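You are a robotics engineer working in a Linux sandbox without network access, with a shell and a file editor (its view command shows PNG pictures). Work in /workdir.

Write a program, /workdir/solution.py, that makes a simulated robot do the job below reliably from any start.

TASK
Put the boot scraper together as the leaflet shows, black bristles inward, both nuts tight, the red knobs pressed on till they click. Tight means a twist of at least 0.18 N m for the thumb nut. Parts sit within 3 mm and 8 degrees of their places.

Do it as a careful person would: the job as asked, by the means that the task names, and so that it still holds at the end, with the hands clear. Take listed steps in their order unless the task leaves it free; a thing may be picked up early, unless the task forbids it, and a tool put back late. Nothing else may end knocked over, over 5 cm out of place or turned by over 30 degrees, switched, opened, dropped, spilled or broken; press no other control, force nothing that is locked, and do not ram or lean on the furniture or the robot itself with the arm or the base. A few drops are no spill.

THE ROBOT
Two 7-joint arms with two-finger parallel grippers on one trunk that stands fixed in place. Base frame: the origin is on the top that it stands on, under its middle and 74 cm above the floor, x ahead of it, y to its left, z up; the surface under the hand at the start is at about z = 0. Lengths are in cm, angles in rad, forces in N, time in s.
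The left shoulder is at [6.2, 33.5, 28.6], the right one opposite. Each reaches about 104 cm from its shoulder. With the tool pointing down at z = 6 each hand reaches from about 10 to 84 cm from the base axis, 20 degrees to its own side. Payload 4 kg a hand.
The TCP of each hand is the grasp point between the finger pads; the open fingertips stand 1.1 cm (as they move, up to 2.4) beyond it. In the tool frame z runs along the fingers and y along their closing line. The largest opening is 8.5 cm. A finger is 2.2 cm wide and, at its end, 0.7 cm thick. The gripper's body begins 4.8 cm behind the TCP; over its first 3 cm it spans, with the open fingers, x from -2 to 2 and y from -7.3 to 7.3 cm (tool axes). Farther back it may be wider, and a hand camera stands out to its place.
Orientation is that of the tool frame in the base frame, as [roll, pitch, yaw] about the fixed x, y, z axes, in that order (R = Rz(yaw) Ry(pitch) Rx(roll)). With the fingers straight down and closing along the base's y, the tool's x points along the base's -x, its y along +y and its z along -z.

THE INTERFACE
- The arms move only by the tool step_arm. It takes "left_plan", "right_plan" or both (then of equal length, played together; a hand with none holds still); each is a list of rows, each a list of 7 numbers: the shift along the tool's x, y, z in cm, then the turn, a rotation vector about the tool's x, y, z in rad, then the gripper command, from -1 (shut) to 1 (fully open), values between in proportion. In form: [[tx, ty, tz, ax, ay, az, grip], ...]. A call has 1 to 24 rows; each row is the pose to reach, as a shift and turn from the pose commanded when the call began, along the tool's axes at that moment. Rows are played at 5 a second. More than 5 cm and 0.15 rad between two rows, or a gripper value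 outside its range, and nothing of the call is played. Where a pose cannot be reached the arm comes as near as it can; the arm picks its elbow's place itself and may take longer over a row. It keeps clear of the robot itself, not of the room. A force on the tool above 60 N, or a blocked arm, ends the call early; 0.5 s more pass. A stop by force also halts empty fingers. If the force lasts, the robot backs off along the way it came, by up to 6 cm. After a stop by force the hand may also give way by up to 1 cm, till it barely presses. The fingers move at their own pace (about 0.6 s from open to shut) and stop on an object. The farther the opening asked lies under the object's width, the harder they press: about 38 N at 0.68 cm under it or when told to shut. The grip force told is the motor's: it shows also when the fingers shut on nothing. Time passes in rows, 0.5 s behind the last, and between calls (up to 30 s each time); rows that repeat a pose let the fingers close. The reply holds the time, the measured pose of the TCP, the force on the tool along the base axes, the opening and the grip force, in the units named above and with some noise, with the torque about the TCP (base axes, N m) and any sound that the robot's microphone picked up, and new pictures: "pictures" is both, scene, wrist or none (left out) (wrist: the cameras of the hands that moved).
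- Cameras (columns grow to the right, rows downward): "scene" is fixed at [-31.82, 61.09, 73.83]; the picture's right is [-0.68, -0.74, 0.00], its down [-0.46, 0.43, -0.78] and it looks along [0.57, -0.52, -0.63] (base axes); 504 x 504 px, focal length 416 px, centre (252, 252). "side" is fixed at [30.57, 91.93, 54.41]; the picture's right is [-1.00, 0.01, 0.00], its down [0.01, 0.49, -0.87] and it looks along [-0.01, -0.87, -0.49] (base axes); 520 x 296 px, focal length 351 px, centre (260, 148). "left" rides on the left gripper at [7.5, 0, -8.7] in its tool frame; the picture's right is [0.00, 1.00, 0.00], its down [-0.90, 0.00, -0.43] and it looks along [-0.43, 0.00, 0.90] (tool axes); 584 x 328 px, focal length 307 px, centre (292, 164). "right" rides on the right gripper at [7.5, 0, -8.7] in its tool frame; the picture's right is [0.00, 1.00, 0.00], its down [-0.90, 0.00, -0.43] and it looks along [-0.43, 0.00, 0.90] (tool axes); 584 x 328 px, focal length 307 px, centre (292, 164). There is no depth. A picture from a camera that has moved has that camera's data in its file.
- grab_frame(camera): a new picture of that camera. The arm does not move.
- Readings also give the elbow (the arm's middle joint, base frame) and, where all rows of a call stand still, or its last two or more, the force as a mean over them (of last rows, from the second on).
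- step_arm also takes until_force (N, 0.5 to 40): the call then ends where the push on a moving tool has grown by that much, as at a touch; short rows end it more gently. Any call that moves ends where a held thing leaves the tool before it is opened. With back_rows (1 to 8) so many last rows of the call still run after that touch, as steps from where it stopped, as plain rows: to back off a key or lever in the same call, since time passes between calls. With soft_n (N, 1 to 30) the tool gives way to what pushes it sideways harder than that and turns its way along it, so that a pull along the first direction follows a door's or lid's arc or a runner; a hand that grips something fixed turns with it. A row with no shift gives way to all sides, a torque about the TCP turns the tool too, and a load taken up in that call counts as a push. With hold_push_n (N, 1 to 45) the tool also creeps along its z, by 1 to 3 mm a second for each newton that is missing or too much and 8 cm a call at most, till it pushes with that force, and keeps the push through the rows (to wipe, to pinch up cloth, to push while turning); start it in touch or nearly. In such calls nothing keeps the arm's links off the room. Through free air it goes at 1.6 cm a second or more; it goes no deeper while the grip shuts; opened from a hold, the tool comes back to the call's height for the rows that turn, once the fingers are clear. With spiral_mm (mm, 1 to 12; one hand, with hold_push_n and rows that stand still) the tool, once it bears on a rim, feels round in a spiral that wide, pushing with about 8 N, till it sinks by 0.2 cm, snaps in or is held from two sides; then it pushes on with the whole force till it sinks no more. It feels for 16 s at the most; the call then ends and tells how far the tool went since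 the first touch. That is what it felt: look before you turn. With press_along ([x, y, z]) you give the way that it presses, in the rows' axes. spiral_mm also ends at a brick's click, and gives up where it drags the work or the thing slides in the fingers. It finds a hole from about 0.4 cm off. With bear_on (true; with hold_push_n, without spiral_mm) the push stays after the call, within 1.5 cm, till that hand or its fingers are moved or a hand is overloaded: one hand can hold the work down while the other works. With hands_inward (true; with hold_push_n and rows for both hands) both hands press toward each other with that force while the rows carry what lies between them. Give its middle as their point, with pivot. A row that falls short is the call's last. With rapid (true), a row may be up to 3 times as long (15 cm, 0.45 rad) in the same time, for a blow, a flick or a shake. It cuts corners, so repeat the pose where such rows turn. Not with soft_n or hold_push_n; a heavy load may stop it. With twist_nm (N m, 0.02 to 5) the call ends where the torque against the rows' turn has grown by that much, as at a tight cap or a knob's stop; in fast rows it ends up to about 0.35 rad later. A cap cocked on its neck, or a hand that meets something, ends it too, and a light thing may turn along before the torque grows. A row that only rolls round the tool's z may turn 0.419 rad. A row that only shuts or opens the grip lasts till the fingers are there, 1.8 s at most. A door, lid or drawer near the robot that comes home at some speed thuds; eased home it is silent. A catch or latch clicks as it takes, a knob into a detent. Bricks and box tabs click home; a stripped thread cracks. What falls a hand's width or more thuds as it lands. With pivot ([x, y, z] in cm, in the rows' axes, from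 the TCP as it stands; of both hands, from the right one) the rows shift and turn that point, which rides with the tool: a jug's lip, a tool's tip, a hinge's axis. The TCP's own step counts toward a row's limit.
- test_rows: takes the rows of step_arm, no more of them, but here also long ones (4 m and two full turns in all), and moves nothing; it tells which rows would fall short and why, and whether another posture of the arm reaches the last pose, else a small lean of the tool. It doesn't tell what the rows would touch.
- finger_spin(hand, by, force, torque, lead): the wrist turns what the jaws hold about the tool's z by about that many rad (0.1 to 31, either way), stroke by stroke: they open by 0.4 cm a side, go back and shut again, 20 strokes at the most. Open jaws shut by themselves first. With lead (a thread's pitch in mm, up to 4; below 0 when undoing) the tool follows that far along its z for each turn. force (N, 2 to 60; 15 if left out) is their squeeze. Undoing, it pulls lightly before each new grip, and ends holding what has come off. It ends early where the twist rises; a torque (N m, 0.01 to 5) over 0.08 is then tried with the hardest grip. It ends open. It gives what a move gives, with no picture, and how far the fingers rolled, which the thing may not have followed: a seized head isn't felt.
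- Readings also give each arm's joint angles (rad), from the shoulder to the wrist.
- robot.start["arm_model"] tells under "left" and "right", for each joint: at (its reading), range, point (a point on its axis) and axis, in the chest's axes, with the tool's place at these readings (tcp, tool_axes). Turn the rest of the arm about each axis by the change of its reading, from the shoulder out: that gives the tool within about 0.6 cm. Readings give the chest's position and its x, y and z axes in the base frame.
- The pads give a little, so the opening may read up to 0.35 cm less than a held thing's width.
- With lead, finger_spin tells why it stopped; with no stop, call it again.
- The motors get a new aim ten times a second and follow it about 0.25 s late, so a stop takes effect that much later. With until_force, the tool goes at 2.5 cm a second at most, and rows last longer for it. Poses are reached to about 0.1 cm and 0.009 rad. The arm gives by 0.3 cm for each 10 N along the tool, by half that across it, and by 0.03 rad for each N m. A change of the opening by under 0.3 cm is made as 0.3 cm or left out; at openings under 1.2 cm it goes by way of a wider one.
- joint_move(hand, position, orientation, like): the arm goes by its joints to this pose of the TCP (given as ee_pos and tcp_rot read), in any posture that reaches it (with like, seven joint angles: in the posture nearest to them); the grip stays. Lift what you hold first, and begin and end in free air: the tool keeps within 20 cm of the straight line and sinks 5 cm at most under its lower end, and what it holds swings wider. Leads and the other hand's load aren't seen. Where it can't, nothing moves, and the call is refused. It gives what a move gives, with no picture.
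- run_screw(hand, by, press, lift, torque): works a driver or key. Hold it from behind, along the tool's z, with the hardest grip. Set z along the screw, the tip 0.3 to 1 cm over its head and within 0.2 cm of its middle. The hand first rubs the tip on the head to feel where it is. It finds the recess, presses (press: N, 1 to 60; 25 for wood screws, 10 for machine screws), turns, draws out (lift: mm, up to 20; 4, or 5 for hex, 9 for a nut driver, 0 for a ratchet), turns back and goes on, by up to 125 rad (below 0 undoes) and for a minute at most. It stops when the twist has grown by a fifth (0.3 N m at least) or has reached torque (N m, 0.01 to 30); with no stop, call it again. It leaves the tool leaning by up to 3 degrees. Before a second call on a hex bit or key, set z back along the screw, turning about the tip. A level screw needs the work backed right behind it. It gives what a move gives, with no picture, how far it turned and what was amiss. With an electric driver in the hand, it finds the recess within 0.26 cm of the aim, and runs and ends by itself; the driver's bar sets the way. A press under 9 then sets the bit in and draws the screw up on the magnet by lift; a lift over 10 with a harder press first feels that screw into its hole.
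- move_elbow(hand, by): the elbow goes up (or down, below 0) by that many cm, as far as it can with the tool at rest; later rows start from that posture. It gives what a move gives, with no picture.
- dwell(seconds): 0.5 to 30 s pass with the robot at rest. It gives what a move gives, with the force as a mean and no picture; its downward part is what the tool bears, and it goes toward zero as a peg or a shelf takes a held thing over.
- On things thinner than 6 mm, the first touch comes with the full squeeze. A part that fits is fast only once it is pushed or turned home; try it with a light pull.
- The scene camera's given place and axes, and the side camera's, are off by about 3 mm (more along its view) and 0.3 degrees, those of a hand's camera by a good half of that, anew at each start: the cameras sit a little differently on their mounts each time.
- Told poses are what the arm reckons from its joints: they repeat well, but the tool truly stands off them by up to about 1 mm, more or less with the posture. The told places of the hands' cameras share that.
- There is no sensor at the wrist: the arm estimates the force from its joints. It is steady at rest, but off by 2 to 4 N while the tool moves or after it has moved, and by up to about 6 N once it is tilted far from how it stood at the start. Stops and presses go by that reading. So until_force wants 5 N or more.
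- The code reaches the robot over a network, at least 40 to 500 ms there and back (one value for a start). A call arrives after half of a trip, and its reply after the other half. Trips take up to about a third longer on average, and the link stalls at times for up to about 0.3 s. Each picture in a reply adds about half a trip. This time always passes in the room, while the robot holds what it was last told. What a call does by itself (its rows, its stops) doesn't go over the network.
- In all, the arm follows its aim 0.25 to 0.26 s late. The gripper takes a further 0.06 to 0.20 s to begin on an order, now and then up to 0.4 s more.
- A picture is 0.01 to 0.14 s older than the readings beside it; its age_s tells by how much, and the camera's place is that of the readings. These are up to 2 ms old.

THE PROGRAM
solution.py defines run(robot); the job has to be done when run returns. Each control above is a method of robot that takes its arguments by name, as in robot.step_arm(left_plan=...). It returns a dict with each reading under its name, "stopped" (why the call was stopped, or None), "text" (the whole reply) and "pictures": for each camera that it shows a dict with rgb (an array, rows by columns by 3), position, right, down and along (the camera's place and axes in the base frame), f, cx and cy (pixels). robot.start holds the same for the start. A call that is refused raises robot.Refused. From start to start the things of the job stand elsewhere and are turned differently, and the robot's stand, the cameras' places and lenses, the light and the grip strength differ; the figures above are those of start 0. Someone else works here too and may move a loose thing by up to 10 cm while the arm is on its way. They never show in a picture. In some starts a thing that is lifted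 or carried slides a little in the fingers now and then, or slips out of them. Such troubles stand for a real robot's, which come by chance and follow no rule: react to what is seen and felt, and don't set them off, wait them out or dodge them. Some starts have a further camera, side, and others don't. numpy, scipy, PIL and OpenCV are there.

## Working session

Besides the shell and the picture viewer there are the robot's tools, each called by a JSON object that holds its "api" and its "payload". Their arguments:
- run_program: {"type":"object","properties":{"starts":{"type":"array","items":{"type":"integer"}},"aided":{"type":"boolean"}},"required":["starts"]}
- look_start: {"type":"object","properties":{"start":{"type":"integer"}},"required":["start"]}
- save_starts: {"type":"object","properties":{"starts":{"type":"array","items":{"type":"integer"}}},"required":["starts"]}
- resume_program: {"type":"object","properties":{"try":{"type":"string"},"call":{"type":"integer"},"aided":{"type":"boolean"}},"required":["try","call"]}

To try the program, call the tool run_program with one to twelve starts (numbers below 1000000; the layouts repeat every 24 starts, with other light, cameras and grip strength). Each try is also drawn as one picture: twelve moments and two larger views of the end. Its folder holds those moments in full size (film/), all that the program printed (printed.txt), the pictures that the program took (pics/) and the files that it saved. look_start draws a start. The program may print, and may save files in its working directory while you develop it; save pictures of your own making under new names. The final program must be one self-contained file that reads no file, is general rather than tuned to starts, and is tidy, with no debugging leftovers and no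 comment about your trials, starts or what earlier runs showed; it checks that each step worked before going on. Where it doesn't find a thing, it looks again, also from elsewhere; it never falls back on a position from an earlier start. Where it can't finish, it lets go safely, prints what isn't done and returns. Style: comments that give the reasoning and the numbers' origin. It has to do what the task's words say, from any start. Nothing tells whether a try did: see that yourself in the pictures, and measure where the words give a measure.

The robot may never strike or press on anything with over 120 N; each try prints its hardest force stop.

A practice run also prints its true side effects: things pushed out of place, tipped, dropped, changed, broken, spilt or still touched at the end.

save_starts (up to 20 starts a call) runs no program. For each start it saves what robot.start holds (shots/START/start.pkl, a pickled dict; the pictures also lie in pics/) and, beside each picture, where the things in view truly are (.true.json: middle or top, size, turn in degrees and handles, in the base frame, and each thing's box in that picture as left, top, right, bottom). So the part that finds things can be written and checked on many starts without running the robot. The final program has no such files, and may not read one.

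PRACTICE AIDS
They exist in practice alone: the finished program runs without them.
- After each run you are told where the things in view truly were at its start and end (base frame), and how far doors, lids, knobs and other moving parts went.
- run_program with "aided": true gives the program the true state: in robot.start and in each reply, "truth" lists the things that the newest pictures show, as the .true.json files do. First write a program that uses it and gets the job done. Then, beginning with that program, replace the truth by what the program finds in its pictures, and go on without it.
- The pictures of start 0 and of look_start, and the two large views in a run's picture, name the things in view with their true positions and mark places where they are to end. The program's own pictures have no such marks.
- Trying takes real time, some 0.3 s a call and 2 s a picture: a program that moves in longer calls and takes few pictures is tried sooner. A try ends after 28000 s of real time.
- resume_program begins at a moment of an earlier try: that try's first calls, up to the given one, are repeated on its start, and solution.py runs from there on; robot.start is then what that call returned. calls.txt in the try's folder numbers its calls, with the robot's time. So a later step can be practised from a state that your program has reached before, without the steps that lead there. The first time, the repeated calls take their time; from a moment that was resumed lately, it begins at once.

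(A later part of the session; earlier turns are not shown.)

{"api": "run_program", "payload": {"starts": [3,4,0,14], "aided": true}}

```text
start 3: the program ran to its end; ended at 470 s after 236 calls; force stops 0; side effects: scraper bar is still touched; scraper nut is still touched; picture: runs/014_start3/film.png
truly, at the start (base frame, cm): sole brush middle [23.6, 34.9, 3.4], turned -88.0 degrees; sole brush middle [19.8, 44.3, 3.4], turned 89.0 degrees; sole brush middle [27.0, 51.0, 3.4], turned -90.0 degrees; clamp bar middle [39.9, 43.0, 3.5], turned -90.0 degrees; clamp bar middle [45.5, 43.0, 3.5], turned 90.0 degrees; side brush middle [30.2, -7.5, 2.9], turned -180.0 degrees; side brush middle [32.2, -21.2, 2.9], turned 123.0 degrees; side brush middle [40.7, -7.9, 2.9], turned 73.0 degrees; side brush middle [45.2, -24.9, 2.9], turned 152.0 degrees; thumb nut middle [18.7, -1.3, 2.0], turned 143.0 degrees; red knob middle [20.8, -22.0, 2.3], turned -166.0 degrees; thumb nut middle [13.9, -23.4, 0.8], turned -10.0 degrees; red knob middle [19.5, -10.6, 2.3], turned 48.0 degrees; boot scraper leaflet middle [61.3, 16.0, 13.3], turned -90.0 degrees; boot scraper base middle [34.0, 16.0, 8.3], turned -90.0 degrees; boot scraper board middle [34.0, 16.0, 1.0], turned -90.0 degrees
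truly, at the end (base frame, cm): sole brush middle [33.9, 11.0, 4.6], turned -90.0 degrees; sole brush middle [33.8, 16.0, 4.6], turned 90.0 degrees; sole brush middle [33.8, 21.1, 4.6], turned -89.0 degrees; clamp bar middle [41.8, 16.0, 4.9], turned 90.0 degrees; clamp bar middle [26.0, 15.9, 4.9], turned -90.0 degrees; side brush middle [30.2, -7.5, 2.9], turned -180.0 degrees; side brush middle [32.2, -21.2, 2.9], turned 123.0 degrees; side brush middle [40.7, -8.0, 2.9], turned 73.0 degrees; side brush middle [45.2, -24.9, 2.9], turned 152.0 degrees; thumb nut middle [18.7, -1.3, 2.0], turned 143.0 degrees; red knob middle [20.8, -22.0, 2.3], turned -166.0 degrees; thumb nut middle [42.3, 16.1, 4.6], turned 133.0 degrees; red knob middle [19.5, -10.6, 2.3], turned 48.0 degrees; boot scraper base middle [33.9, 16.0, 8.3], turned -90.0 degrees; boot scraper board middle [34.0, 16.0, 1.0], turned -90.0 degrees; boot scraper leaflet middle [61.3, 16.0, 13.3], turned -90.0 degrees
Traceback (most recent call last):
  File "solution.py", line 2056, in run
    try: _run(robot)
         ~~~~^^^^^^^
  File "solution.py", line 1969, in run
    job.work()
    ~~~~~~~~^^
  File "solution.py", line 1961, in work
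    action(thing)
    ~~~~~~^^^^^^^
  File "solution.py", line 2024, in g
    r=f(self,*a,**k)
  File "solution.py", line 1849, in tighten
    arm.play(arm.rows([arm.tool, *back, back[-1]], [3.2] * (len(back) + 1) + [0]))
    ~~~~~~~~^^^^^^^^^^^^^^^^^^^^^^^^^^^^^^^^^^^^^^^^^^^^^^^^^^^^^^^^^^^^^^^^^^^^^^
  File "solution.py", line 632, in play
    reply = self.body.call('step_arm', **{self.side + '_plan': rows}, **options)
  File "solution.py", line 1993, in _c
    try: r=_call(self,name,**k)
           ~~~~~^^^^^^^^^^^^^^^
  File "solution.py", line 669, in call
    self.reply = getattr(self.robot, name)(**arguments)
                 ~~~~~~~~~~~~~~~~~~~~~~~~~^^^^^^^^^^^^^
Refused: row 2 steps farther than a row can; nothing moved

sim 470 real 694

start 4: the program ran to its end; ended at 492 s after 240 calls; force stops 0; side effects: scraper nut is still touched; picture: runs/014_start4/film.png
truly, at the start (base frame, cm): sole brush middle [27.0, 22.0, 3.4], turned -90.0 degrees; sole brush middle [27.0, 29.0, 3.4], turned -90.0 degrees; sole brush middle [27.0, 36.0, 3.4], turned -90.0 degrees; clamp bar middle [39.9, 28.0, 3.5], turned -90.0 degrees; clamp bar middle [45.5, 28.0, 3.5], turned 90.0 degrees; side brush middle [30.2, -22.5, 2.9], turned -180.0 degrees; side brush middle [32.4, -39.7, 2.9], turned -15.0 degrees; side brush middle [40.3, -25.9, 2.9], turned -77.0 degrees; side brush middle [48.1, -36.0, 2.9], turned -87.0 degrees; thumb nut middle [17.7, -20.0, 2.0], turned -113.0 degrees; red knob middle [23.8, -33.0, 2.3], turned 17.0 degrees; thumb nut middle [16.0, -30.6, 1.3], turned -3.0 degrees; red knob middle [18.5, -26.1, 2.3], turned 91.0 degrees; boot scraper leaflet middle [61.3, 1.0, 13.3], turned -90.0 degrees; boot scraper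 base middle [34.0, 1.0, 8.3], turned -90.0 degrees; boot scraper board middle [34.0, 1.0, 1.0], turned -90.0 degrees
truly, at the end (base frame, cm): sole brush middle [34.0, 6.0, 4.6], turned 90.0 degrees; sole brush middle [33.9, 1.0, 4.6], turned -90.0 degrees; sole brush middle [33.9, -4.0, 4.6], turned -90.0 degrees; clamp bar middle [26.1, 1.0, 4.9], turned -90.0 degrees; clamp bar middle [41.9, 1.0, 4.9], turned 90.0 degrees; side brush middle [30.2, -22.5, 2.9], turned -180.0 degrees; side brush middle [32.4, -39.7, 2.9], turned -15.0 degrees; side brush middle [40.3, -25.8, 2.9], turned -77.0 degrees; side brush middle [48.1, -36.0, 2.9], turned -87.0 degrees; thumb nut middle [42.4, 1.0, 4.5], turned -142.0 degrees; red knob middle [23.8, -33.0, 2.3], turned 17.0 degrees; thumb nut middle [16.0, -30.7, 1.2], turned -9.0 degrees; red knob middle [18.5, -26.1, 2.3], turned 91.0 degrees; boot scraper base middle [34.0, 1.0, 8.3], turned -90.0 degrees; boot scraper board middle [34.0, 1.0, 1.0], turned -90.0 degrees; boot scraper leaflet middle [61.3, 1.0, 13.3], turned -90.0 degrees
Traceback (most recent call last):
  File "solution.py", line 2056, in run
    try: _run(robot)
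         ~~~~^^^^^^^
  File "solution.py", line 1969, in run
    job.work()
    ~~~~~~~~^^
  File "solution.py", line 1961, in work
    action(thing)
    ~~~~~~^^^^^^^
  File "solution.py", line 2024, in g
    r=f(self,*a,**k)
  File "solution.py", line 1849, in tighten
    arm.play(arm.rows([arm.tool, *back, back[-1]], [3.2] * (len(back) + 1) + [0]))
    ~~~~~~~~^^^^^^^^^^^^^^^^^^^^^^^^^^^^^^^^^^^^^^^^^^^^^^^^^^^^^^^^^^^^^^^^^^^^^^
  File "solution.py", line 632, in play
    reply = self.body.call('step_arm', **{self.side + '_plan': rows}, **options)
  File "solution.py", line 1993, in _c
    try: r=_call(self,name,**k)
           ~~~~~^^^^^^^^^^^^^^^
  File "solution.py", line 669, in call
    self.reply = getattr(self.robot, name)(**arguments)
                 ~~~~~~~~~~~~~~~~~~~~~~~~~^^^^^^^^^^^^^
Refused: row 2 steps farther than a row can; nothing moved

sim 492 real 737

start 0: the program ran to its end; ended at 377 s after 170 calls; force stops 0; side effects: none; picture: runs/014_start0/film.png
truly, at the start (base frame, cm): sole brush middle [29.5, 38.4, 3.4], turned 104.0 degrees; sole brush middle [13.7, 33.9, 1.6], turned -174.0 degrees; sole brush middle [27.0, 46.0, 3.4], turned -90.0 degrees; clamp bar middle [40.0, 38.0, 3.5], turned -90.0 degrees; clamp bar middle [45.5, 38.0, 3.5], turned 90.0 degrees; side brush middle [31.1, -15.2, 2.9], turned -39.0 degrees; side brush middle [32.0, -31.8, 2.9], turned 157.0 degrees; side brush middle [41.7, -12.5, 2.9], turned 180.0 degrees; side brush middle [44.4, -25.9, 2.9], turned -142.0 degrees; thumb nut middle [12.5, -7.6, 0.8], turned 113.0 degrees; red knob middle [15.6, -21.9, 1.1], turned -69.0 degrees; thumb nut middle [12.2, -26.9, 0.8], turned -121.0 degrees; red knob middle [13.9, -12.6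, 1.1], turned 131.0 degrees; boot scraper leaflet middle [61.3, 11.0, 13.3], turned -90.0 degrees; blue football shirt middle [31.6, 65.0, 4.2], its own corners (two of the hem, then the upper outer ends) [[25.2, 65.7, 0.6], [33.1, 67.4, 0.5], [34.4, 57.6, 3.0], [26.1, 70.1, 0.5]], the middle of its top edge [40.9, 59.0, 0.6], 15% lying open; small laundry basket middle [31.5, 64.5, 4.3], turned -90.0 degrees
truly, at the end (base frame, cm): sole brush middle [34.0, 11.0, 4.6], turned 90.0 degrees; sole brush middle [13.7, 33.9, 1.6], turned -174.0 degrees; sole brush middle [34.0, 6.0, 4.6], turned 90.0 degrees; clamp bar middle [40.0, 38.0, 3.5], turned -90.0 degrees; clamp bar middle [45.6, 38.0, 3.5], turned 90.0 degrees; side brush middle [31.1, -15.2, 2.9], turned -39.0 degrees; side brush middle [32.0, -31.8, 2.9], turned 157.0 degrees; side brush middle [41.7, -12.5, 2.9], turned -180.0 degrees; side brush middle [44.4, -25.9, 2.9], turned -142.0 degrees; thumb nut middle [12.5, -7.6, 0.8], turned 113.0 degrees; red knob middle [15.6, -21.9, 1.1], turned -69.0 degrees; thumb nut middle [12.2, -26.9, 0.8], turned -121.0 degrees; red knob middle [13.9, -12.6, 1.1], turned 131.0 degrees; blue football shirt middle [31.6, 65.0, 4.2], its own corners (two of the hem, then the upper outer ends) [[25.2, 65.7, 0.6], [33.1, 67.4, 0.5], [34.4, 57.6, 3.0], [26.1, 70.1, 0.5]], the middle of its top edge [40.9, 59.0, 0.6], 15% lying open; small laundry basket middle [31.5, 64.5, 4.3], turned -90.0 degrees
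Setback: the arm can't reach a sole brush
Setback: the arm can't reach a sole brush
Setback: the arm can't reach a sole brush
Setback: the arm can't reach a sole brush
Setback: the arm can't reach a sole brush
left: 11
sim 377 real 395

start 14: the program ran to its end; ended at 1246 s after 579 calls; force stops 0; side effects: none; picture: runs/014_start14/film.png
truly, at the start (base frame, cm): sole brush middle [13.7, 13.0, 2.9], turned 33.0 degrees; sole brush middle [26.5, 30.9, 3.4], turned 88.0 degrees; sole brush middle [27.0, 36.0, 3.4], turned -90.0 degrees; clamp bar middle [39.9, 28.0, 3.5], turned -90.0 degrees; clamp bar middle [45.5, 28.0, 3.5], turned 90.0 degrees; side brush middle [31.5, -25.7, 2.9], turned -104.0 degrees; side brush middle [33.5, -39.5, 2.9], turned -99.0 degrees; side brush middle [51.5, -30.1, 2.8], turned -86.0 degrees; side brush middle [46.4, -44.2, 2.7], turned -38.0 degrees; thumb nut middle [30.0, -17.8, 2.0], turned -176.0 degrees; red knob middle [17.9, -39.5, 2.3], turned -34.0 degrees; thumb nut middle [14.9, -34.5, 0.8], turned -100.0 degrees; red knob middle [12.1, -22.4, 1.1], turned -150.0 degrees; boot scraper leaflet middle [61.3, 1.0, 13.3], turned -90.0 degrees; boot scraper base middle [34.0, 1.0, 8.3], turned -90.0 degrees; boot scraper board middle [34.0, 1.0, 1.0], turned -90.0 degrees
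truly, at the end (base frame, cm): sole brush middle [34.0, 5.9, 4.6], turned 90.0 degrees; sole brush middle [34.0, -4.1, 4.6], turned -90.0 degrees; sole brush middle [34.1, 1.0, 4.6], turned -90.0 degrees; clamp bar middle [41.9, 0.9, 4.9], turned 90.0 degrees; clamp bar middle [26.1, 0.9, 4.9], turned -90.0 degrees; side brush middle [34.1, 11.9, 9.1], turned -90.0 degrees; side brush middle [34.0, -9.9, 9.1], turned 90.0 degrees; side brush middle [34.0, -9.9, 12.5], turned 90.0 degrees; side brush middle [34.0, 11.8, 12.5], turned -90.0 degrees; thumb nut middle [42.4, 1.0, 4.5], turned 167.0 degrees; red knob middle [34.0, 13.2, 15.5], turned -43.0 degrees; thumb nut middle [25.6, 1.0, 4.5], turned -157.0 degrees; red knob middle [27.6, 24.9, 2.5], turned 121.0 degrees; blue football shirt middle [31.6, 55.0, 4.2], its own corners (two of the hem, then the upper outer ends) [[25.2, 55.7, 0.6], [33.1, 57.4, 0.5], [34.4, 47.6, 3.0], [26.0, 60.1, 0.5]], the middle of its top edge [40.8, 49.0, 0.6], 15% lying open; small laundry basket middle [31.5, 54.5, 4.3], turned -90.0 degrees
Setback: a thumb nut slipped from the fingers
Setback: no hand reaches the red knob
Setback: no hand reaches the red knob
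Setback: no hand reaches the red knob
Setback: no hand reaches the red knob
left: 2
sim 1246 real 1684
```

```bash
cd /workdir; grep -h "TEST" runs/014_start0/log.txt | cut -c1-500; grep -A3 "take sole" runs/014_start0/log.txt | grep -v step_| tail -12 | cut -c1-200; echo; grep -v "joint [lr]\|view" runs/014_start3/log.txt | sed -n '/examine clamp/,$p' | cut -c1-210 | head -120
```

```text
 152.3    TEST left hand would fall short: row 2, 3 (row 2: the arm would meet the robot's body; short by 1.9 cm and 0.0 rad; another posture of the arm reaches the last pose)
 208.3    TEST left hand would fall short: row 2, 3 (row 2: the arm would meet the robot's body; short by 1.9 cm and 0.0 rad; another posture of the arm reaches the last pose)
 264.1    TEST left hand would fall short: row 2, 3 (row 2: the arm would meet the robot's body; short by 1.9 cm and 0.0 rad; another posture of the arm reaches the last pose)
 317.4    TEST left hand would fall short: row 2, 3 (row 2: the arm would meet the robot's body; short by 1.5 cm and 0.0 rad; another posture of the arm reaches the last pose)
 369.0    TEST left hand would fall short: row 2, 3 (row 2: the arm would meet the robot's body; short by 1.3 cm and 0.0 rad; another posture of the arm reaches the last pose)
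--
 248.2 take sole brush left slant 50 open +0.6 hold [-4.67  2.82  2.18]
 262.9       joint l 0 {'dq': 0.02} [12.51 43.8  13.8 ] F [-0.7 -2.4  0.9] Mz 0.15 gap 4.92 
 264.1       joint l 0 {'dq': 0.03} [12.43 43.77  8.77] F [ 0.4 -2.7  2.7] Mz 0.14 gap 4.92 
--
 303.8 take sole brush left slant 50 open +0.6 hold [-4.67 -2.82  2.18]
 317.4       joint l 0 {'dq': 0.02} [14.51 23.83  8.93] F [-0.6  4.1 -0.1] Mz -0.01 gap 4.92 
 317.4     view 046_take
--
 355.6 take sole brush left slant 50 open +0.6 hold [-4.67 -2.82  2.18]
 369.0       joint l 0 {'dq': 0.01} [14.4  23.79  8.89] F [-0.8  2.3  0.2] Mz 0.0 gap 4.92 
 369.0     view 054_take

 169.2 examine clamp bar at [ 6.  27.   3.4] tilt 1
 174.0    examine -> clamp bar at [ 6.  27.   3.3] tilt 0 err [ 0.01  0.06 -0.18] tilt 0/0 cpu 1.0
 174.0 take clamp bar left slant 0 open +1.4 hold [-4.91  1.03  2.91]
 176.3       step_ l 2 {} [39.91 46.62 17.88] F [ 0.7  0.2 -1.7] Mz -0.12 gap 5.64 
 184.2       step_ l 2 {'until_force': 12} [40.38 47.97  7.2 ] F [ 0.6  0.  -1.3] Mz 0.03 gap 5.64 
 186.0       step_ l 5 {'until_force': 12} [40.51 47.94  4.78] F [ 0.1 -0.3  0.1] Mz 0.04 gap 5.64 
 187.4       step_ l 2 {} [40.53 47.92  4.81] F [-0.1 -0.9 -0.2] Mz -0.01 gap 4.19 
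 188.3       step_ l 2 {'until_force': 15} [40.47 47.94  5.74] F [ 1.3  0.  -1.5] Mz -0.13 gap 4.19 
 191.7       step_ l 9 {'until_force': 15} [40.34 48.02 12.78] F [ 0.3 -0.4 -2.1] Mz -0.01 gap 4.19 
 191.7    hand: ev 2096/2096 edges 0.64 of 1707 key 1.0 shows True slid by [ 0.  0. -0.] [ 0.01 -0.01  0.01]
 191.7    in hand moved [-0.01  0.01 -0.02] [-0.05 -0.12  0.13] err [ 0.   0.  -0.1] tilt 1/0
 200.8 insert seat 3
 200.8    hand: ev 2836/2851 edges 0.72 of 1713 key 1.2 shows True slid by [-0.01  0.01 -0.  ] [0.07 0.36 0.01]
 200.8    in hand moved [-0.02  0.02 -0.05] [-0.09  0.01  0.08] err [ 0.11 -0.04 -0.03] tilt 0/1
 200.8    base_in -> [-0.04 -0.01 -0.09 -0.19  0.17 -0.26] cpu 0.0
 200.8    line_up -> goal [41.32 11.19  6.18] off [ 0.01 -0.02  4.17] cpu 0.5
 202.7       step_ l 1 {'until_force': 12} [41.31 11.15  8.68] F [-0.5  0.2 -1.4] Mz 0.05 gap 4.19 
 202.7    hand: ev 2900/2886 edges 0.74 of 1712 key 1.3 shows True slid by [ 0.    0.01 -0.  ] [ 0.01 -0.07  0.01]
 202.7    in hand moved [ 0.01 -0.    0.01] [0.13 0.18 0.12] err [ 0.02  0.03 -0.12] tilt 0/1
 202.7    base_in -> [-0.03  0.   -0.07 -0.04  0.22 -0.31] cpu 0.0
 202.7    line_up -> goal [41.35 11.18  6.2 ] off [-0.04 -0.03  2.48] cpu 0.6
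 204.2       step_ l 1 {} [41.35 11.26  8.3 ] F [ 1.2  0.8 -2.4] Mz -0.02 gap 4.19 
 206.2       step_ l 7 {'until_force': 8.0} [41.42 11.2   6.2 ] F [-0.4 -0.2  4.9] Mz 0.16 gap 4.19 
 207.8       step_ l 5 {'hold_push_n': 10} [41.45 11.19  6.2 ] F [-0.8  0.  10.8] Mz 0.22 gap 4.19 
 208.6       step_ l 1 {} [41.45 11.19  6.2 ] F [-0.3 -0.6  7.9] Mz 0.18 gap 4.19 
 208.6    insert -> True cpu 1.1
 210.6       step_ l 2 {} [41.44 11.2   6.21] F [ 0.3  0.1 -0.2] Mz 0.11 gap 4.80 
 213.6       step_ l 7 {'until_force': 20} [41.32 11.25 11.74] F [ 0.4 -0.2 -0.3] Mz 0.03 gap 4.80 
 213.6    base_in -> [-0.06 -0.01 -0.1  -0.17  0.27 -0.18] cpu 0.0
 213.6    sits: ev [1721. 1654. 1645. 1641. 1654. 1652.] True [ 0.05  0.05 -0.04  0.01  0.01 -0.  ]
 213.6    sits -> True err [-0.04 -0.   -0.  ] tilt 0/0 cpu 0.2
 213.6 examine clamp bar at [11.7 26.9  3.3] tilt 0
 218.6    examine -> clamp bar at [11.6 27.   3.3] tilt 1 err [ 0.01  0.1  -0.19] tilt 1/0 cpu 1.0
 218.6 take clamp bar left slant 1 open +1.4 hold [4.91 1.03 2.91]
 221.0       step_ l 2 {} [45.56 46.57 17.91] F [ 1.3  0.  -1. ] Mz -0.07 gap 5.61 
 227.8       step_ l 2 {'until_force': 12} [45.03 47.99  7.21] F [ 0.4  1.  -0.7] Mz 0.12 gap 5.61 
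 229.4       step_ l 5 {'until_force': 12} [44.98 47.97  4.7 ] F [ 0.5  0.3 -0.2] Mz -0.02 gap 5.61 
 231.1       step_ l 2 {} [44.98 47.96  4.7 ] F [0.5 0.2 0. ] Mz -0.03 gap 4.19 
 232.1       step_ l 2 {'until_force': 15} [44.98 48.05  5.8 ] F [ 0.1 -0.4 -2.1] Mz -0.18 gap 4.19 
 235.4       step_ l 9 {'until_force': 15} [45.04 48.06 12.66] F [ 0.2  0.2 -1.9] Mz -0.07 gap 4.19 
 235.4    hand: ev 2814/2812 edges 0.75 of 1713 key 1.4 shows True slid by [ 0. -0. -0.] [0.02 0.01 0.  ]
 235.4    in hand moved [ 0.03  0.   -0.06] [0.34 0.15 0.15] err [ 0.05  0.05 -0.04] tilt 1/0
 244.6 insert seat 4
 244.6    hand: ev 3136/3134 edges 0.74 of 1709 key 1.6 shows True slid by [ 0.   -0.   -0.01] [0.02 0.02 0.02]
 244.6    in hand moved [ 0.01 -0.03  0.04] [-0.12  0.33 -0.11] err [-0.   -0.   -0.12] tilt 1/1
 244.6    base_in -> [ 0.02 -0.07 -0.08 -0.23 -0.19 -0.13] cpu 0.0
 244.6    line_up -> goal [26.66 11.11  6.16] off [-0.01  0.    4.05] cpu 0.5
 246.4       step_ l 1 {'until_force': 12} [26.69 11.18  8.62] F [ 0.6 -0.3 -1.6] Mz 0.0 gap 4.19 
 246.4    hand: ev 3130/3115 edges 0.68 of 1713 key 1.6 shows True slid by [ 0.02  0.02 -0.09] [0.91 1.25 0.4 ]
 246.4    in hand moved [ 0.01 -0.02 -0.03] [-0.02 -0.26  0.06] err [-0.   -0.06 -0.14] tilt 1/1
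 246.4    base_in -> [ 0.   -0.06 -0.04 -0.01 -0.32 -0.14] cpu 0.0
 246.4    line_up -> goal [26.65 11.12  6.14] off [0.04 0.06 2.48] cpu 0.6
 247.9       step_ l 1 {} [26.68 11.1   8.27] F [ 0.6  0.2 -1.6] Mz 0.13 gap 4.19 
 249.5       step_ l 7 {'until_force': 8.0} [26.72 11.    7.07] F [ 1.1  0.6 -0.8] Mz 0.06 gap 4.19 stopped in row 5 (left hand): the force on the tool changed by as much as was asked; the commanded pose now li
 251.1       step_ l 5 {'hold_push_n': 10} [26.71 11.01  7.06] F [0.9 1.5 7. ] Mz 0.05 gap 4.19 
 253.3       step_ l 3 {'hold_push_n': 12, 'spiral_mm': 3} [26.63 11.05  6.1 ] F [ 0.  -0.9  0.3] Mz 0.02 gap 4.19 the left tool went since the first touch: [-0.08, 0.03, -0.96] | stopped in row 3 (left hand): 
 254.1       step_ l 1 {} [26.63 11.05  6.15] F [ 1.  -0.4 -1.7] Mz -0.04 gap 4.19 
 254.1    insert -> True cpu 1.1
 255.3       step_ l 2 {} [26.65 11.03  6.15] F [ 0.8  0.2 -0.7] Mz -0.07 gap 4.80 
 258.2       step_ l 7 {'until_force': 20} [26.61 11.08 12.18] F [ 0.1 -0.3 -1.3] Mz 0.19 gap 4.80 
 258.2    base_in -> [ 0.09 -0.08 -0.09 -0.33 -0.32 -0.21] cpu 0.0
 258.2    sits: ev [1658. 1542.] True [-0.03 -0.07 -0.05  0.01  0.02  0.  ]
 258.2    sits -> True err [-0.04  0.12 -0.  ] tilt 0/2 cpu 0.2
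 258.2 examine thumb nut at [-20.2 -39.3   0.8] tilt 2
 274.8    examine -> thumb nut at [-20.3 -39.4   0.8] tilt 1 err [ 0.01 -0.01 -0.01] tilt 1/0 cpu 0.9
 274.8 take thumb nut left slant 14 open +1.4 hold [-0.5   0.    2.94]
 277.6       step_ l 2 {} [22.02 60.66 40.01] F [0.5 0.3 0.3] Mz -0.21 gap 4.00 
 294.8       step_ l 2 {'until_force': 12} [ 13.2  -22.6    5.37] F [-0.2 -0.4  0.5] Mz 0.16 gap 4.00 
 296.4       step_ l 5 {'until_force': 12} [ 13.53 -23.13   2.9 ] F [-0.4 -0.7 -0.1] Mz 0.18 gap 4.00 
 298.0       step_ l 2 {} [ 13.52 -23.11   2.91] F [ 0.6 -0.6  0.7] Mz 0.11 gap 2.60 
 299.0       step_ l 2 {'until_force': 15} [ 13.59 -23.03   3.95] F [-0.1 -0.3 -0.1] Mz 0.21 gap 2.60 
 302.3       step_ l 9 {'until_force': 15} [ 12.45 -21.85  10.8 ] F [ 0.7 -0.5 -1.3] Mz -0.16 gap 2.60 
 302.3    hand: ev 364/366 edges 0.78 of 227 key 2.5 shows True slid by [-0.05 -0.01  0.06] [ 0.54 -1.07 -0.16]
 302.3    in hand moved [ 0.04 -0.03 -0.01] [ 0.38 -1.04 -0.11] err [-0.01  0.06 -0.02] tilt 2/1
 307.9 insert seat 5
 307.9    hand: ev 317/320 edges 0.78 of 226 key 2.2 shows True slid by [ 0.01 -0.   -0.01] [ 0.28 -0.37 -0.08]
 307.9    in hand moved [0.04 0.04 0.03] [-0.11 -0.41  0.03] err [-0.05 -0.02 -0.05] tilt 1/1
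 307.9    base_in -> [-0.02 -0.1  -0.14 -0.06  0.04 -0.1 ] cpu 0.0
 307.9    line_up -> goal [42.07 15.78  7.1 ] off [-0.05  0.07  3.2 ] cpu 0.4
 309.6       step_ l 1 {'until_force': 12} [42.08 15.83  8.73] F [ 0.2 -1.2  0.7] Mz 0.26 gap 2.60 
 309.6    hand: ev 315/314 edges 0.78 of 226 key 2.1 shows True slid by [-0.09 -0.    0.12] [ 0.29 -1.92 -0.09]
 309.6    in hand moved [-0.02 -0.   -0.  ] [ 0.    0.12 -0.  ] err [-0.07 -0.05 -0.02] tilt 0/1
 309.6    base_in -> [ 0.   -0.09 -0.15 -0.06  0.1  -0.08] cpu 0.0
 309.6    line_up -> goal [42.07 15.78  7.08] off [0.01 0.05 1.65] cpu 0.3
 310.8       step_ l 1 {} [42.06 15.73  8.23] F [0.4 0.1 0.2] Mz 0.04 gap 2.60 
 312.5       step_ l 5 {'until_force': 8.0} [42.03 15.78  7.21] F [ 0.1 -1.2  1.1] Mz 0.01 gap 2.60 stopped in row 5 (left hand): the force on the tool changed by as much as was asked; the commanded pose now li
 314.1       step_ l 5 {'hold_push_n': 10} [42.03 15.78  7.21] F [-2.9  0.7  8.7] Mz 0.0 gap 2.60 
 314.8       step_ l 1 {} [42.03 15.77  7.21] F [-3.   0.9  8.9] Mz 0.02 gap 2.60 
 314.8    insert -> True cpu 0.7
 316.4       step_ l 2 {} [42.02 15.78  7.2 ] F [ 0.  -0.7  0.9] Mz 0.03 gap 3.19 
 319.4       step_ l 6 {'until_force': 20} [42.07 15.77 12.91] F [ 1.2  0.1 -0.3] Mz -0.03 gap 3.19 
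 319.4    base_in -> [-0.   -0.1  -0.1  -0.14  0.12 -0.16] cpu 0.0
 319.4    sits: ev [264.] True [ 0.    0.01  0.04 -0.01  0.01 -0.  ]
 319.4    sits -> True err [ 0.01  0.1  -0.  ] tilt 0/0 cpu 0.1
 319.4 tighten 
 320.9       step_ l 2 {} [42.08 15.77 12.89] F [ 1.  -0.5  0.6] Mz 0.13 gap 4.00 
 323.8    base_in -> [ 0.01 -0.07 -0.12 -0.11  0.02 -0.16] cpu 0.0
 326.1       step_ l 7 {'until_force': 12} [42.39 15.98  6.71] F [ 0.5 -0.9  0.1] Mz 0.05 gap 4.00 
 328.3       step_ l 4 {} [42.51 16.07  6.73] F [ 1.1  0.1 -0.3] Mz 0.23 gap 2.57 
 330.7       step_ l 8 {'hold_push_n': 6} [42.48 16.01  6.72] F [3. 1. 6.] Mz 0.0 gap 2.57 
 334.0       step_ l 5 {} [42.35 15.99  6.39] F [ 1.1 -2.7  0.6] Mz 0.18 gap 2.57 
 336.2       step_ l 8 {'twist_nm': 0.4} [42.37 16.09  6.37] F [ 0.5 -0.2 -5.8] Mz 0.11 gap 2.57 
 339.3       step_ l 5 {} [42.38 16.    7.01] F [-1.8 -0.5  0.5] Mz -0.02 gap 2.64 
 341.4       step_ l 8 {'twist_nm': 0.4} [42.41 16.03  6.97] F [-4.1  2.1  7.3] Mz 0.2 gap 2.60 
 344.6       step_ l 5 {} [42.52 16.09  6.51] F [-0.7  2.   0.5] Mz 0.23 gap 2.64 
 346.8       step_ l 8 {'twist_nm': 0.4} [42.51 15.98  6.49] F [ 2.   1.9 -3.9] Mz 0.01 gap 2.64 
 349.9       step_ l 6 {} [42.34 15.99  6.89] F [-0.3  0.5  1.8] Mz 0.08 gap 2.64 
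 352.1       step_ l 8 {'twist_nm': 0.4} [42.32 16.11  6.88] F [-2.4  2.1  5. ] Mz -0.05 gap 2.64 
 355.2       step_ l 5 {} [42.39 16.01  6.45] F [-0.5  0.8  0.7] Mz 0.15 gap 2.67 
 357.4       step_ l 8 {'twist_nm': 0.4} [42.38 16.07  6.43] F [-1.3  2.4 -6.3] Mz 0.2 gap 2.67 
 360.7       step_ l 5 {} [42.42 16.02  6.95] F [-0.8  2.8  1.2] Mz 0.11 gap 2.67 
 362.9       step_ l 8 {'twist_nm': 0.4} [42.42 16.03  6.92] F [-2.6  2.9  4.9] Mz 0.02 gap 2.67 
 366.0       step_ l 6 {} [42.48 16.06  6.55] F [-0.9  2.2  0.4] Mz -0.16 gap 2.67 
 369.0       step_ l 8 {'twist_nm': 0.4} [42.46 16.03  6.53] F [-0.4  3.1 -2.2] Mz 0.06 gap 2.67 
 371.7       step_ l 6 {} [42.35 15.98  6.83] F [-2.5  2.6  0.3] Mz -0.05 gap 2.67 
 374.2       step_ l 8 {'twist_nm': 0.4} [42.35 16.09  6.8 ] F [-4.1  3.9  3.7] Mz 0.11 gap 2.67 
 377.4       step_ l 6 {} [42.49 16.05  6.59] F [-1.8  4.1  2. ] Mz -0.15 gap 2.64 
 380.4       step_ l 8 {'twist_nm': 0.4} [42.48 16.02  6.58] F [ 1.   2.8 -0.3] Mz -0.01 gap 2.64 
 383.1       step_ l 6 {} [42.41 16.    6.82] F [-0.6  3.  -1.4] Mz 0.01 gap 2.60 
 385.3       step_ l 8 {'twist_nm': 0.4} [42.4  16.06  6.81] F [-2.2  4.4  4.5] Mz 0.0 gap 2.60 
```

```bash
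cd /workdir; grep -v "joint [lr]\|view" runs/014_start14/log.txt | sed -n '/examine thumb/,$p' | awk '/twist_nm|step_ [lr] [456] \{\}/{ if (!/stopped/) next} {print}' | grep -v "base_in\|line_up" | cut -c1-250 | head -150
```

```text
 267.9 examine thumb nut at [ -3.9 -18.8   2. ] tilt 4
 274.9    examine -> thumb nut at [ -4.  -18.9   1.9] tilt 2 err [ 0.08  0.01 -0.05] tilt 2/0 cpu 0.9
 274.9 take thumb nut left slant 2 open +1.4 hold [-0.    0.    3.01]
 277.8       step_ l 2 {} [ 34.58 -16.28  12.14] F [-0.2  0.3 -1.7] Mz 0.09 gap 4.00 
 283.3       step_ l 2 {'until_force': 12} [ 30.05 -17.63   6.61] F [-0.4  0.2  0.8] Mz -0.08 gap 4.00 
 285.0       step_ l 5 {'until_force': 12} [ 30.16 -17.6    4.14] F [-0.7 -0.6  0.9] Mz -0.08 gap 4.00 
 286.5       step_ l 2 {} [ 30.16 -17.62   4.18] F [-0.4 -0.7  1.5] Mz -0.11 gap 2.69 
 287.6       step_ l 2 {'until_force': 15} [ 30.02 -17.72   5.14] F [-0.7 -0.5 -1.1] Mz -0.01 gap 2.69 
 290.7       step_ l 9 {'until_force': 15} [ 30.12 -17.46  11.31] F [ 0.3 -0.6 -0.7] Mz -0.13 gap 0.00 stopped in row 9 (left hand): the held thing left the tool; the commanded pose is now the measured one
 290.7    take SETBACK a thumb nut slipped from the fingers
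 290.7    move SETBACK a thumb nut slipped from the fingers
 292.4       step_ l 2 {} [ 30.11 -17.43  11.31] F [-0.3 -0.9 -0.1] Mz -0.02 gap 8.50 
 292.4 survey 
 330.9    survey -> base [34.03  1.08  0.  ] missing [0, 0, 0, 0, 0] cpu 18.2
 330.9 examine thumb nut at [ -4.  -18.3   2. ] tilt 4
 345.6    examine -> thumb nut at [ -4.  -18.3   2. ] tilt 2 err [-0.09  0.03 -0.05] tilt 2/0 cpu 1.0
 345.6 take thumb nut right slant 2 open +1.4 hold [-0.    0.    3.01]
 349.1       step_ r 2 {} [ 27.97 -15.2   12.73] F [-0.9 -2.2 -1.8] Mz -0.03 gap 4.03 
 354.6       step_ r 2 {'until_force': 12} [ 29.99 -17.35   6.65] F [-1.9 -1.6  2.4] Mz 0.07 gap 4.03 
 356.4       step_ r 5 {'until_force': 12} [ 29.93 -17.34   4.11] F [-1.6 -2.7  1.5] Mz -0.01 gap 4.03 
 357.9       step_ r 2 {} [ 29.97 -17.33   4.13] F [-1.7 -3.   1.4] Mz -0.05 gap 2.56 
 359.0       step_ r 2 {'until_force': 15} [ 30.02 -17.24   5.13] F [-2.1 -2.2 -0.3] Mz -0.3 gap 2.56 
 362.5       step_ r 9 {'until_force': 15} [ 30.11 -17.53  12.16] F [-0.9 -2.3  0.3] Mz -0.21 gap 2.56 
 362.5    hand: ev 331/326 edges 0.88 of 239 key 2.3 shows True slid by [ 0.02 -0.   -0.03] [0.43 0.11 0.  ]
 362.5    in hand moved [-0.08  0.02 -0.05] [ 0.3  -0.17 -0.  ] err [-0.04 -0.07 -0.09] tilt 3/3
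 368.1 insert seat 5
 368.1    hand: ev 352/355 edges 0.89 of 228 key 2.3 shows True slid by [ 0.03  0.   -0.05] [ 0.26 -0.07 -0.  ]
 368.1    in hand moved [0.03 0.01 0.01] [-0.09 -0.    0.  ] err [-0.06 -0.04  0.  ] tilt 0/1
 370.2       step_ r 1 {'until_force': 12} [42.36  1.12  8.7 ] F [-1.5 -2.5  0.7] Mz 0.0 gap 2.56 
 370.2    hand: ev 335/336 edges 0.89 of 227 key 2.1 shows True slid by [-0.08  0.    0.12] [ 0.17 -0.41 -0.  ]
 370.2    in hand moved [ 0.08 -0.01  0.11] [0.05 0.21 0.  ] err [0.03 0.   0.13] tilt 0/1
 371.8       step_ r 1 {} [42.24  0.97  8.45] F [-0.7 -1.8  0. ] Mz -0.04 gap 2.56 
 373.7       step_ r 5 {'until_force': 8.0} [42.36  1.03  7.47] F [ 0.9 -2.4  2.4] Mz 0.14 gap 2.56 stopped in row 5 (right hand): the force on the tool changed by as much as was asked; the commanded pose now lies on the row's line, as far along as t
 375.4       step_ r 5 {'hold_push_n': 10} [42.35  1.03  7.47] F [ 0.4 -4.   9.3] Mz 0.15 gap 2.56 
 376.4       step_ r 1 {} [42.35  1.03  7.47] F [ 0.5 -4.1  9.5] Mz 0.14 gap 2.56 
 376.4    insert -> True cpu 0.7
 378.2       step_ r 2 {} [42.34  1.03  7.45] F [-1.7 -1.8  1.9] Mz 0.17 gap 3.17 
 381.4       step_ r 6 {'until_force': 20} [42.23  1.03 13.14] F [-1.  -3.1 -1.4] Mz -0.35 gap 3.17 
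 381.4    sits: ev [234.] True [ 0.04 -0.1   0.06  0.    0.01 -0.  ]
 381.4    sits -> True err [ 0.03  0.06 -0.  ] tilt 0/0 cpu 0.1
 381.4 tighten 
 383.3       step_ r 2 {} [42.22  1.03 13.1 ] F [-1.  -3.2 -1.5] Mz -0.34 gap 3.97 
 387.6       step_ r 7 {'until_force': 12} [42.29  1.06  6.68] F [-1.4 -1.1  0.9] Mz 0.07 gap 3.97 
 392.7       step_ r 8 {'hold_push_n': 6} [42.33  1.05  6.68] F [-3.  -3.7  7.7] Mz -0.08 gap 2.69 
 568.3       step_ r 8 {'twist_nm': 0.4} [42.29  1.08  6.56] F [-2.5 -1.3  0.2] Mz 0.02 gap 2.56 stopped in row 8 (right hand): the torque grew by the amount asked; the commanded pose is now the measured one
 574.4       step_ r 8 {'twist_nm': 0.4} [42.24  1.02  6.69] F [ 0.1 -0.4  0.1] Mz -0.08 gap 2.59 stopped in row 8 (right hand): the torque grew by the amount asked; the commanded pose is now the measured one
 575.8       step_ r 2 {} [42.2   1.04  6.68] F [-0.8 -0.6  0. ] Mz -0.06 gap 3.20 
 577.1       step_ r 3 {} [42.36  1.01  6.72] F [-2.4 -0.6 -0.6] Mz -0.22 gap 3.20 
 580.3       step_ r 6 {'until_force': 20} [42.25  0.99 12.71] F [-0.7 -0.1 -0.8] Mz -0.36 gap 3.20 
 580.3    sits: ev [202. 203. 205. 203.] True [ 0.06 -0.05  0.09  0.    0.   -0.  ]
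 580.3    sits -> True err [ 0.03  0.06 -0.  ] tilt 0/0 cpu 0.1
 580.3    tighten ->  cpu 0.7
 580.3 examine thumb nut at [-19.1 -35.6   0.8] tilt 4
 591.1    examine -> thumb nut at [-19.1 -35.6   0.7] tilt 2 err [-0.06 -0.   -0.07] tilt 2/0 cpu 0.9
 591.1 take thumb nut left slant 14 open +1.4 hold [-0.5   0.    2.94]
 594.1       step_ l 2 {} [21.96 60.68 39.99] F [ 0.2 -1.3  0. ] Mz 0.0 gap 4.03 
 613.1       step_ l 2 {'until_force': 12} [ 16.05 -34.54   5.19] F [ 0.9 -0.7  0.3] Mz 0.19 gap 4.03 
 614.8       step_ l 5 {'until_force': 12} [ 15.44 -34.5    2.84] F [-0.8 -0.2  0.8] Mz 0.0 gap 4.03 
 616.3       step_ l 2 {} [ 15.42 -34.52   2.91] F [-0.8 -0.6  1.1] Mz 0.0 gap 2.69 
 617.5       step_ l 2 {'until_force': 15} [ 15.52 -34.56   3.88] F [-0.8 -1.6 -0.7] Mz -0.04 gap 2.69 
 621.0       step_ l 9 {'until_force': 15} [ 17.11 -34.37  10.67] F [-0.3  0.2 -1.8] Mz 0.06 gap 2.69 
 621.0    hand: ev 371/371 edges 0.76 of 226 key 2.4 shows True slid by [-0.16 -0.    0.22] [ 0.37 -1.85 -0.12]
 621.0    in hand moved [-0.09  0.03  0.05] [ 0.6   0.4  -0.14] err [ 0.01 -0.03 -0.08] tilt 1/1
 626.9 insert seat 6
 626.9    hand: ev 309/326 edges 0.76 of 230 key 2.0 shows True slid by [-0.17 -0.    0.22] [ 0.38 -2.04 -0.11]
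 626.9    in hand moved [-0.03 -0.03 -0.01] [-0.29 -0.48  0.07] err [-0.01  0.07 -0.13] tilt 0/1
 628.9       step_ l 1 {'until_force': 12} [26.08  0.72  8.89] F [-0.4  0.3 -0.2] Mz 0.07 gap 2.69 
 628.9    hand: ev 309/316 edges 0.75 of 230 key 2.0 shows True slid by [-0.16 -0.    0.22] [ 0.32 -1.85 -0.1 ]
 628.9    in hand moved [0.04 0.01 0.01] [ 0.17 -0.06 -0.04] err [-0.05  0.05 -0.15] tilt 0/1
 630.5       step_ l 1 {} [26.02  0.81  8.35] F [ 0.3 -0.8  0.5] Mz 0.16 gap 2.69 
 632.4       step_ l 5 {'until_force': 8.0} [26.03  0.77  7.22] F [-0.6 -0.6  0.1] Mz -0.04 gap 2.62 stopped in row 5 (left hand): the force on the tool changed by as much as was asked; the commanded pose now lies on the row's line, as far along as t
 634.1       step_ l 5 {'hold_push_n': 10} [26.04  0.76  7.22] F [-1.8  1.3  9.6] Mz 0.0 gap 2.62 
 635.0       step_ l 1 {} [26.04  0.76  7.22] F [-1.8  1.3  9.6] Mz 0.0 gap 2.62 
 635.0    insert -> True cpu 0.7
 636.8       step_ l 2 {} [26.03  0.77  7.22] F [-0.7 -0.4 -0.1] Mz -0.02 gap 3.33 
 640.0       step_ l 6 {'until_force': 20} [26.06  0.76 12.86] F [-0.1  0.  -1. ] Mz -0.03 gap 3.33 
 640.0    sits: ev [240.] True [-0.03  0.02 -0.   -0.01 -0.02  0.  ]
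 640.0    sits -> True err [ 0.03  0.09 -0.  ] tilt 0/0 cpu 0.1
 640.0 tighten 
 642.1       step_ l 2 {} [26.06  0.75 12.85] F [-0.1  0.  -1.1] Mz -0.02 gap 4.03 
 647.7       step_ l 7 {'until_force': 12} [25.66  1.02  6.64] F [-0.2 -0.7  0.5] Mz -0.08 gap 4.03 
 652.5       step_ l 8 {'hold_push_n': 6} [25.58  1.02  6.63] F [-3.9  1.6  5.4] Mz 0.12 gap 2.69 
 837.8       step_ l 8 {'twist_nm': 0.4} [25.56  1.01  6.71] F [-2.4 -0.1  0.4] Mz 0.05 gap 2.56 stopped in row 7 (left hand): the torque grew by the amount asked; the commanded pose is now the measured one
 841.9       step_ l 8 {'twist_nm': 0.4} [25.73  1.02  6.68] F [-0.8  1.2 -0.7] Mz -0.06 gap 2.59 stopped in row 4 (left hand): the torque grew by the amount asked; the commanded pose is now the measured one
 843.2       step_ l 2 {} [25.73  1.02  6.68] F [-0.8 -0.3 -0.7] Mz -0.04 gap 3.20 
 844.6       step_ l 3 {} [25.61  1.03  6.7 ] F [-1.   0.  -0.6] Mz -0.02 gap 3.20 
 847.7       step_ l 6 {'until_force': 20} [25.67  1.   12.71] F [-0.5 -1.2 -0.5] Mz -0.12 gap 3.20 
 847.7    sits: ev [170.] True [-0.03 -0.03  0.05  0.   -0.   -0.  ]
 847.7    sits -> True err [ 0.03  0.09 -0.  ] tilt 0/0 cpu 0.1
 847.7    tighten ->  cpu 0.6
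 847.7 examine side brush at [ -2.6 -26.9   2.8] tilt 0
 865.2    examine -> side brush at [ -2.5 -26.8   2.8] tilt 0 err [-0.07  0.06 -0.11] tilt 0/0 cpu 0.9
 865.2 take side brush right slant 0 open +1.4 hold [-2.5   1.27  1.75]
 867.8       step_ r 2 {} [ 31.42 -22.22  17.28] F [-2.  -1.5 -0.9] Mz -0.14 gap 6.59 
 877.0       step_ r 2 {'until_force': 12} [ 33.9  -26.36   7.07] F [-0.8  0.1  1.3] Mz 0.16 gap 6.59 
 878.8       step_ r 5 {'until_force': 12} [ 33.91 -26.31   4.5 ] F [-0.7 -0.5  1.7] Mz 0.16 gap 6.59 
 880.3       step_ r 2 {} [ 33.92 -26.32   4.5 ] F [-2.  -0.2  3.1] Mz -0.02 gap 5.18 
 881.4       step_ r 2 {'until_force': 15} [ 33.88 -26.35   5.62] F [-2.4 -0.9 -0.8] Mz -0.36 gap 5.18 
 884.9       step_ r 9 {'until_force': 15} [ 33.89 -26.3   12.48] F [-1.  -2.6 -0.1] Mz -0.37 gap 5.18 
 884.9    hand: ev 2160/2185 edges 0.71 of 1162 key 2.5 shows True slid by [ 0.01  0.   -0.01] [-0.09  0.05 -0.03]
 884.9    in hand moved [ 0.01  0.03 -0.04] [ 0.02 -0.33 -0.44] err [-0.08  0.04  0.01] tilt 0/0
 890.9 insert seat 7
 890.9    hand: ev 4167/4220 edges 0.83 of 1166 key 2.4 shows True slid by [-0.02  0.01  0.04] [-0.2  -0.35  0.05]
 890.9    in hand moved [-0.01  0.    0.05] [ 0.1  -1.88  0.35] err [-0.11 -0.04  0.03] tilt 2/2
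 892.8       step_ r 1 {'until_force': 12} [36.67 11.93 19.42] F [-0.5 -2.1  1.4] Mz -0.03 gap 5.18 
 892.8    hand: ev 4064/4099 edges 0.82 of 1167 key 2.4 shows True slid by [-0.02  0.01  0.04] [-0.2  -0.34  0.05]
 892.8    in hand moved [0.04 0.01 0.01] [ 0.07 -0.   -0.07] err [-0.07  0.06 -0.01] tilt 0/1
 894.4       step_ r 1 {} [36.5  11.84 18.95] F [-0.9 -1.9  1.3] Mz -0.04 gap 5.18 
 899.9       step_ r 24 {'until_force': 8.0} [36.57 11.9  10.78] F [-1.7 -1.5  0.3] Mz 0.0 gap 5.18 
 901.3       step_ r 2 {'until_force': 8.0} [36.58 11.9  10.77] F [ 0.3 -1.7  5. ] Mz 0.0 gap 5.18 
 903.0       step_ r 5 {'hold_push_n': 10} [36.59 11.9  10.76] F [-0.3 -3.3  9.8] Mz 0.01 gap 5.18 
 903.9       step_ r 1 {} [36.58 11.9  10.76] F [-0.1 -2.8  8.5] Mz 0.03 gap 5.18 
 903.9    insert -> True cpu 0.7
 905.8       step_ r 2 {} [36.56 11.91 10.76] F [-1.2 -1.9  0.2] Mz -0.09 gap 6.59 
 909.0       step_ r 6 {'until_force': 20} [36.41 11.85 16.25] F [-1.9 -2.9  0.3] Mz -0.25 gap 6.59 
 909.0    sits: ev [2186.] True [ 0.   -0.04  0.    0.01 -0.    0.01]
 909.0    sits -> True err [-0.05  0.08 -0.  ] tilt 0/2 cpu 0.1
 909.0 examine side brush at [ -0.5 -40.6   2.8] tilt 1
 916.3    examine -> side brush at [ -0.5 -40.5   2.8] tilt 0 err [-0.05  0.03 -0.07] tilt 0/0 cpu 0.7
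 916.3 take side brush right slant 0 open +1.4 hold [-2.5   1.27  1.75]
 919.1       step_ r 2 {} [ 36.39 -45.48  16.12] F [-1.7 -1.   1.8] Mz -0.16 gap 6.59 
 927.1       step_ r 2 {'until_force': 12} [ 35.83 -39.92   7.08] F [-1.1 -1.9  0.4] Mz 0.06 gap 6.59 
 928.8       step_ r 5 {'until_force': 12} [ 35.95 -39.8    4.58] F [-1.9 -1.2  1.3] Mz 0.13 gap 6.59 
 930.4       step_ r 2 {} [ 35.95 -39.78   4.58] F [-1.5 -1.1  1.5] Mz 0.05 gap 5.18 
 931.6       step_ r 2 {'until_force': 15} [ 35.92 -39.83   5.63] F [-1.3 -1.4 -1.4] Mz -0.22 gap 5.18 
 935.1       step_ r 9 {'until_force': 15} [ 35.88 -39.84  12.55] F [-0.4 -0.4 -2.1] Mz -0.34 gap 5.18 
 935.1    hand: ev 1862/1861 edges 0.94 of 935 key 2.6 shows True slid by [-0. -0.  0.] [ 0.03 -0.04 -0.01]
 935.1    in hand moved [-0.05  0.    0.  ] [ 0.11 -0.19 -0.21] err [-0.07  0.05 -0.08] tilt 0/0
 944.7 insert seat 8
 944.7    hand: ev 2465/2467 edges 0.85 of 747 key 2.6 shows True slid by [ 0.    0.   -0.01] [-0.04 -0.03  0.  ]
 944.7    in hand moved [ 0.05 -0.   -0.  ] [ 0.15 -0.32 -0.02] err [-0.05  0.01 -0.05] tilt 1/0
 946.6       step_ r 1 {'until_force': 12} [ 31.33 -10.06  19.6 ] F [-1.1 -1.3  0. ] Mz -0.05 gap 5.18 
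 946.6    hand: ev 2374/2411 edges 0.82 of 756 key 2.6 shows True slid by [ 0.01  0.01 -0.02] [-0.15 -0.29 -0.13]
 946.6    in hand moved [-0.01  0.06 -0.02] [0.06 0.11 0.12] err [ 0.04  0.02 -0.04] tilt 0/0
 948.2       step_ r 1 {} [31.48 -9.91 19.27] F [-0.5 -2.7 -0.5] Mz -0.07 gap 5.18 
 953.7       step_ r 24 {'until_force': 8.0} [31.48 -9.91 10.91] F [-1.1 -0.5 -1.2] Mz 0.14 gap 5.18 
 954.6       step_ r 1 {'until_force': 8.0} [31.48 -9.91 10.76] F [-2.6 -0.8  3.6] Mz 0.02 gap 5.18 
 956.4       step_ r 5 {'hold_push_n': 10} [31.49 -9.89 10.75] F [-3.9 -1.6  9.8] Mz 0.02 gap 5.18 
 957.3       step_ r 1 {} [31.49 -9.9  10.76] F [-1.8 -1.8  7. ] Mz 0.02 gap 5.18 
 957.3    insert -> True cpu 0.6
 959.6       step_ r 2 {} [31.47 -9.91 10.75] F [-2.2 -1.1 -0.3] Mz 0.06 gap 6.59 
 962.8       step_ r 7 {'until_force': 20} [31.45 -9.96 16.48] F [-1.5 -1.4 -0.1] Mz -0.2 gap 6.59 
 962.8    sits: ev [1541. 1295. 1313.] True [ 0.02  0.06 -0.08  0.   -0.    0.01]
 962.8    sits -> True err [ 0.01  0.08 -0.  ] tilt 0/0 cpu 0.1
 962.8 examine side brush at [ 12.4 -45.4   2.7] tilt 168
 972.0    examine -> side brush at [ 12.4 -45.4   2.5] tilt 168 err [-0.05  0.02 -0.09] tilt 168/12 cpu 0.6
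 972.0 take side brush right slant 12 open +1.4 hold [2.5  1.27 1.75]
 974.0       step_ r 2 {} [ 51.65 -47.97  16.15] F [-1.1 -1.1  0.4] Mz -0.33 gap 6.59 
 980.1       step_ r 2 {'until_force': 12} [ 44.68 -47.19   6.31] F [-1.9 -1.5  0.9] Mz -0.04 gap 6.59 
 981.9       step_ r 5 {'until_force': 12} [ 44.78 -46.62   3.83] F [-1.2 -2.   1.1] Mz -0.09 gap 6.59 
```

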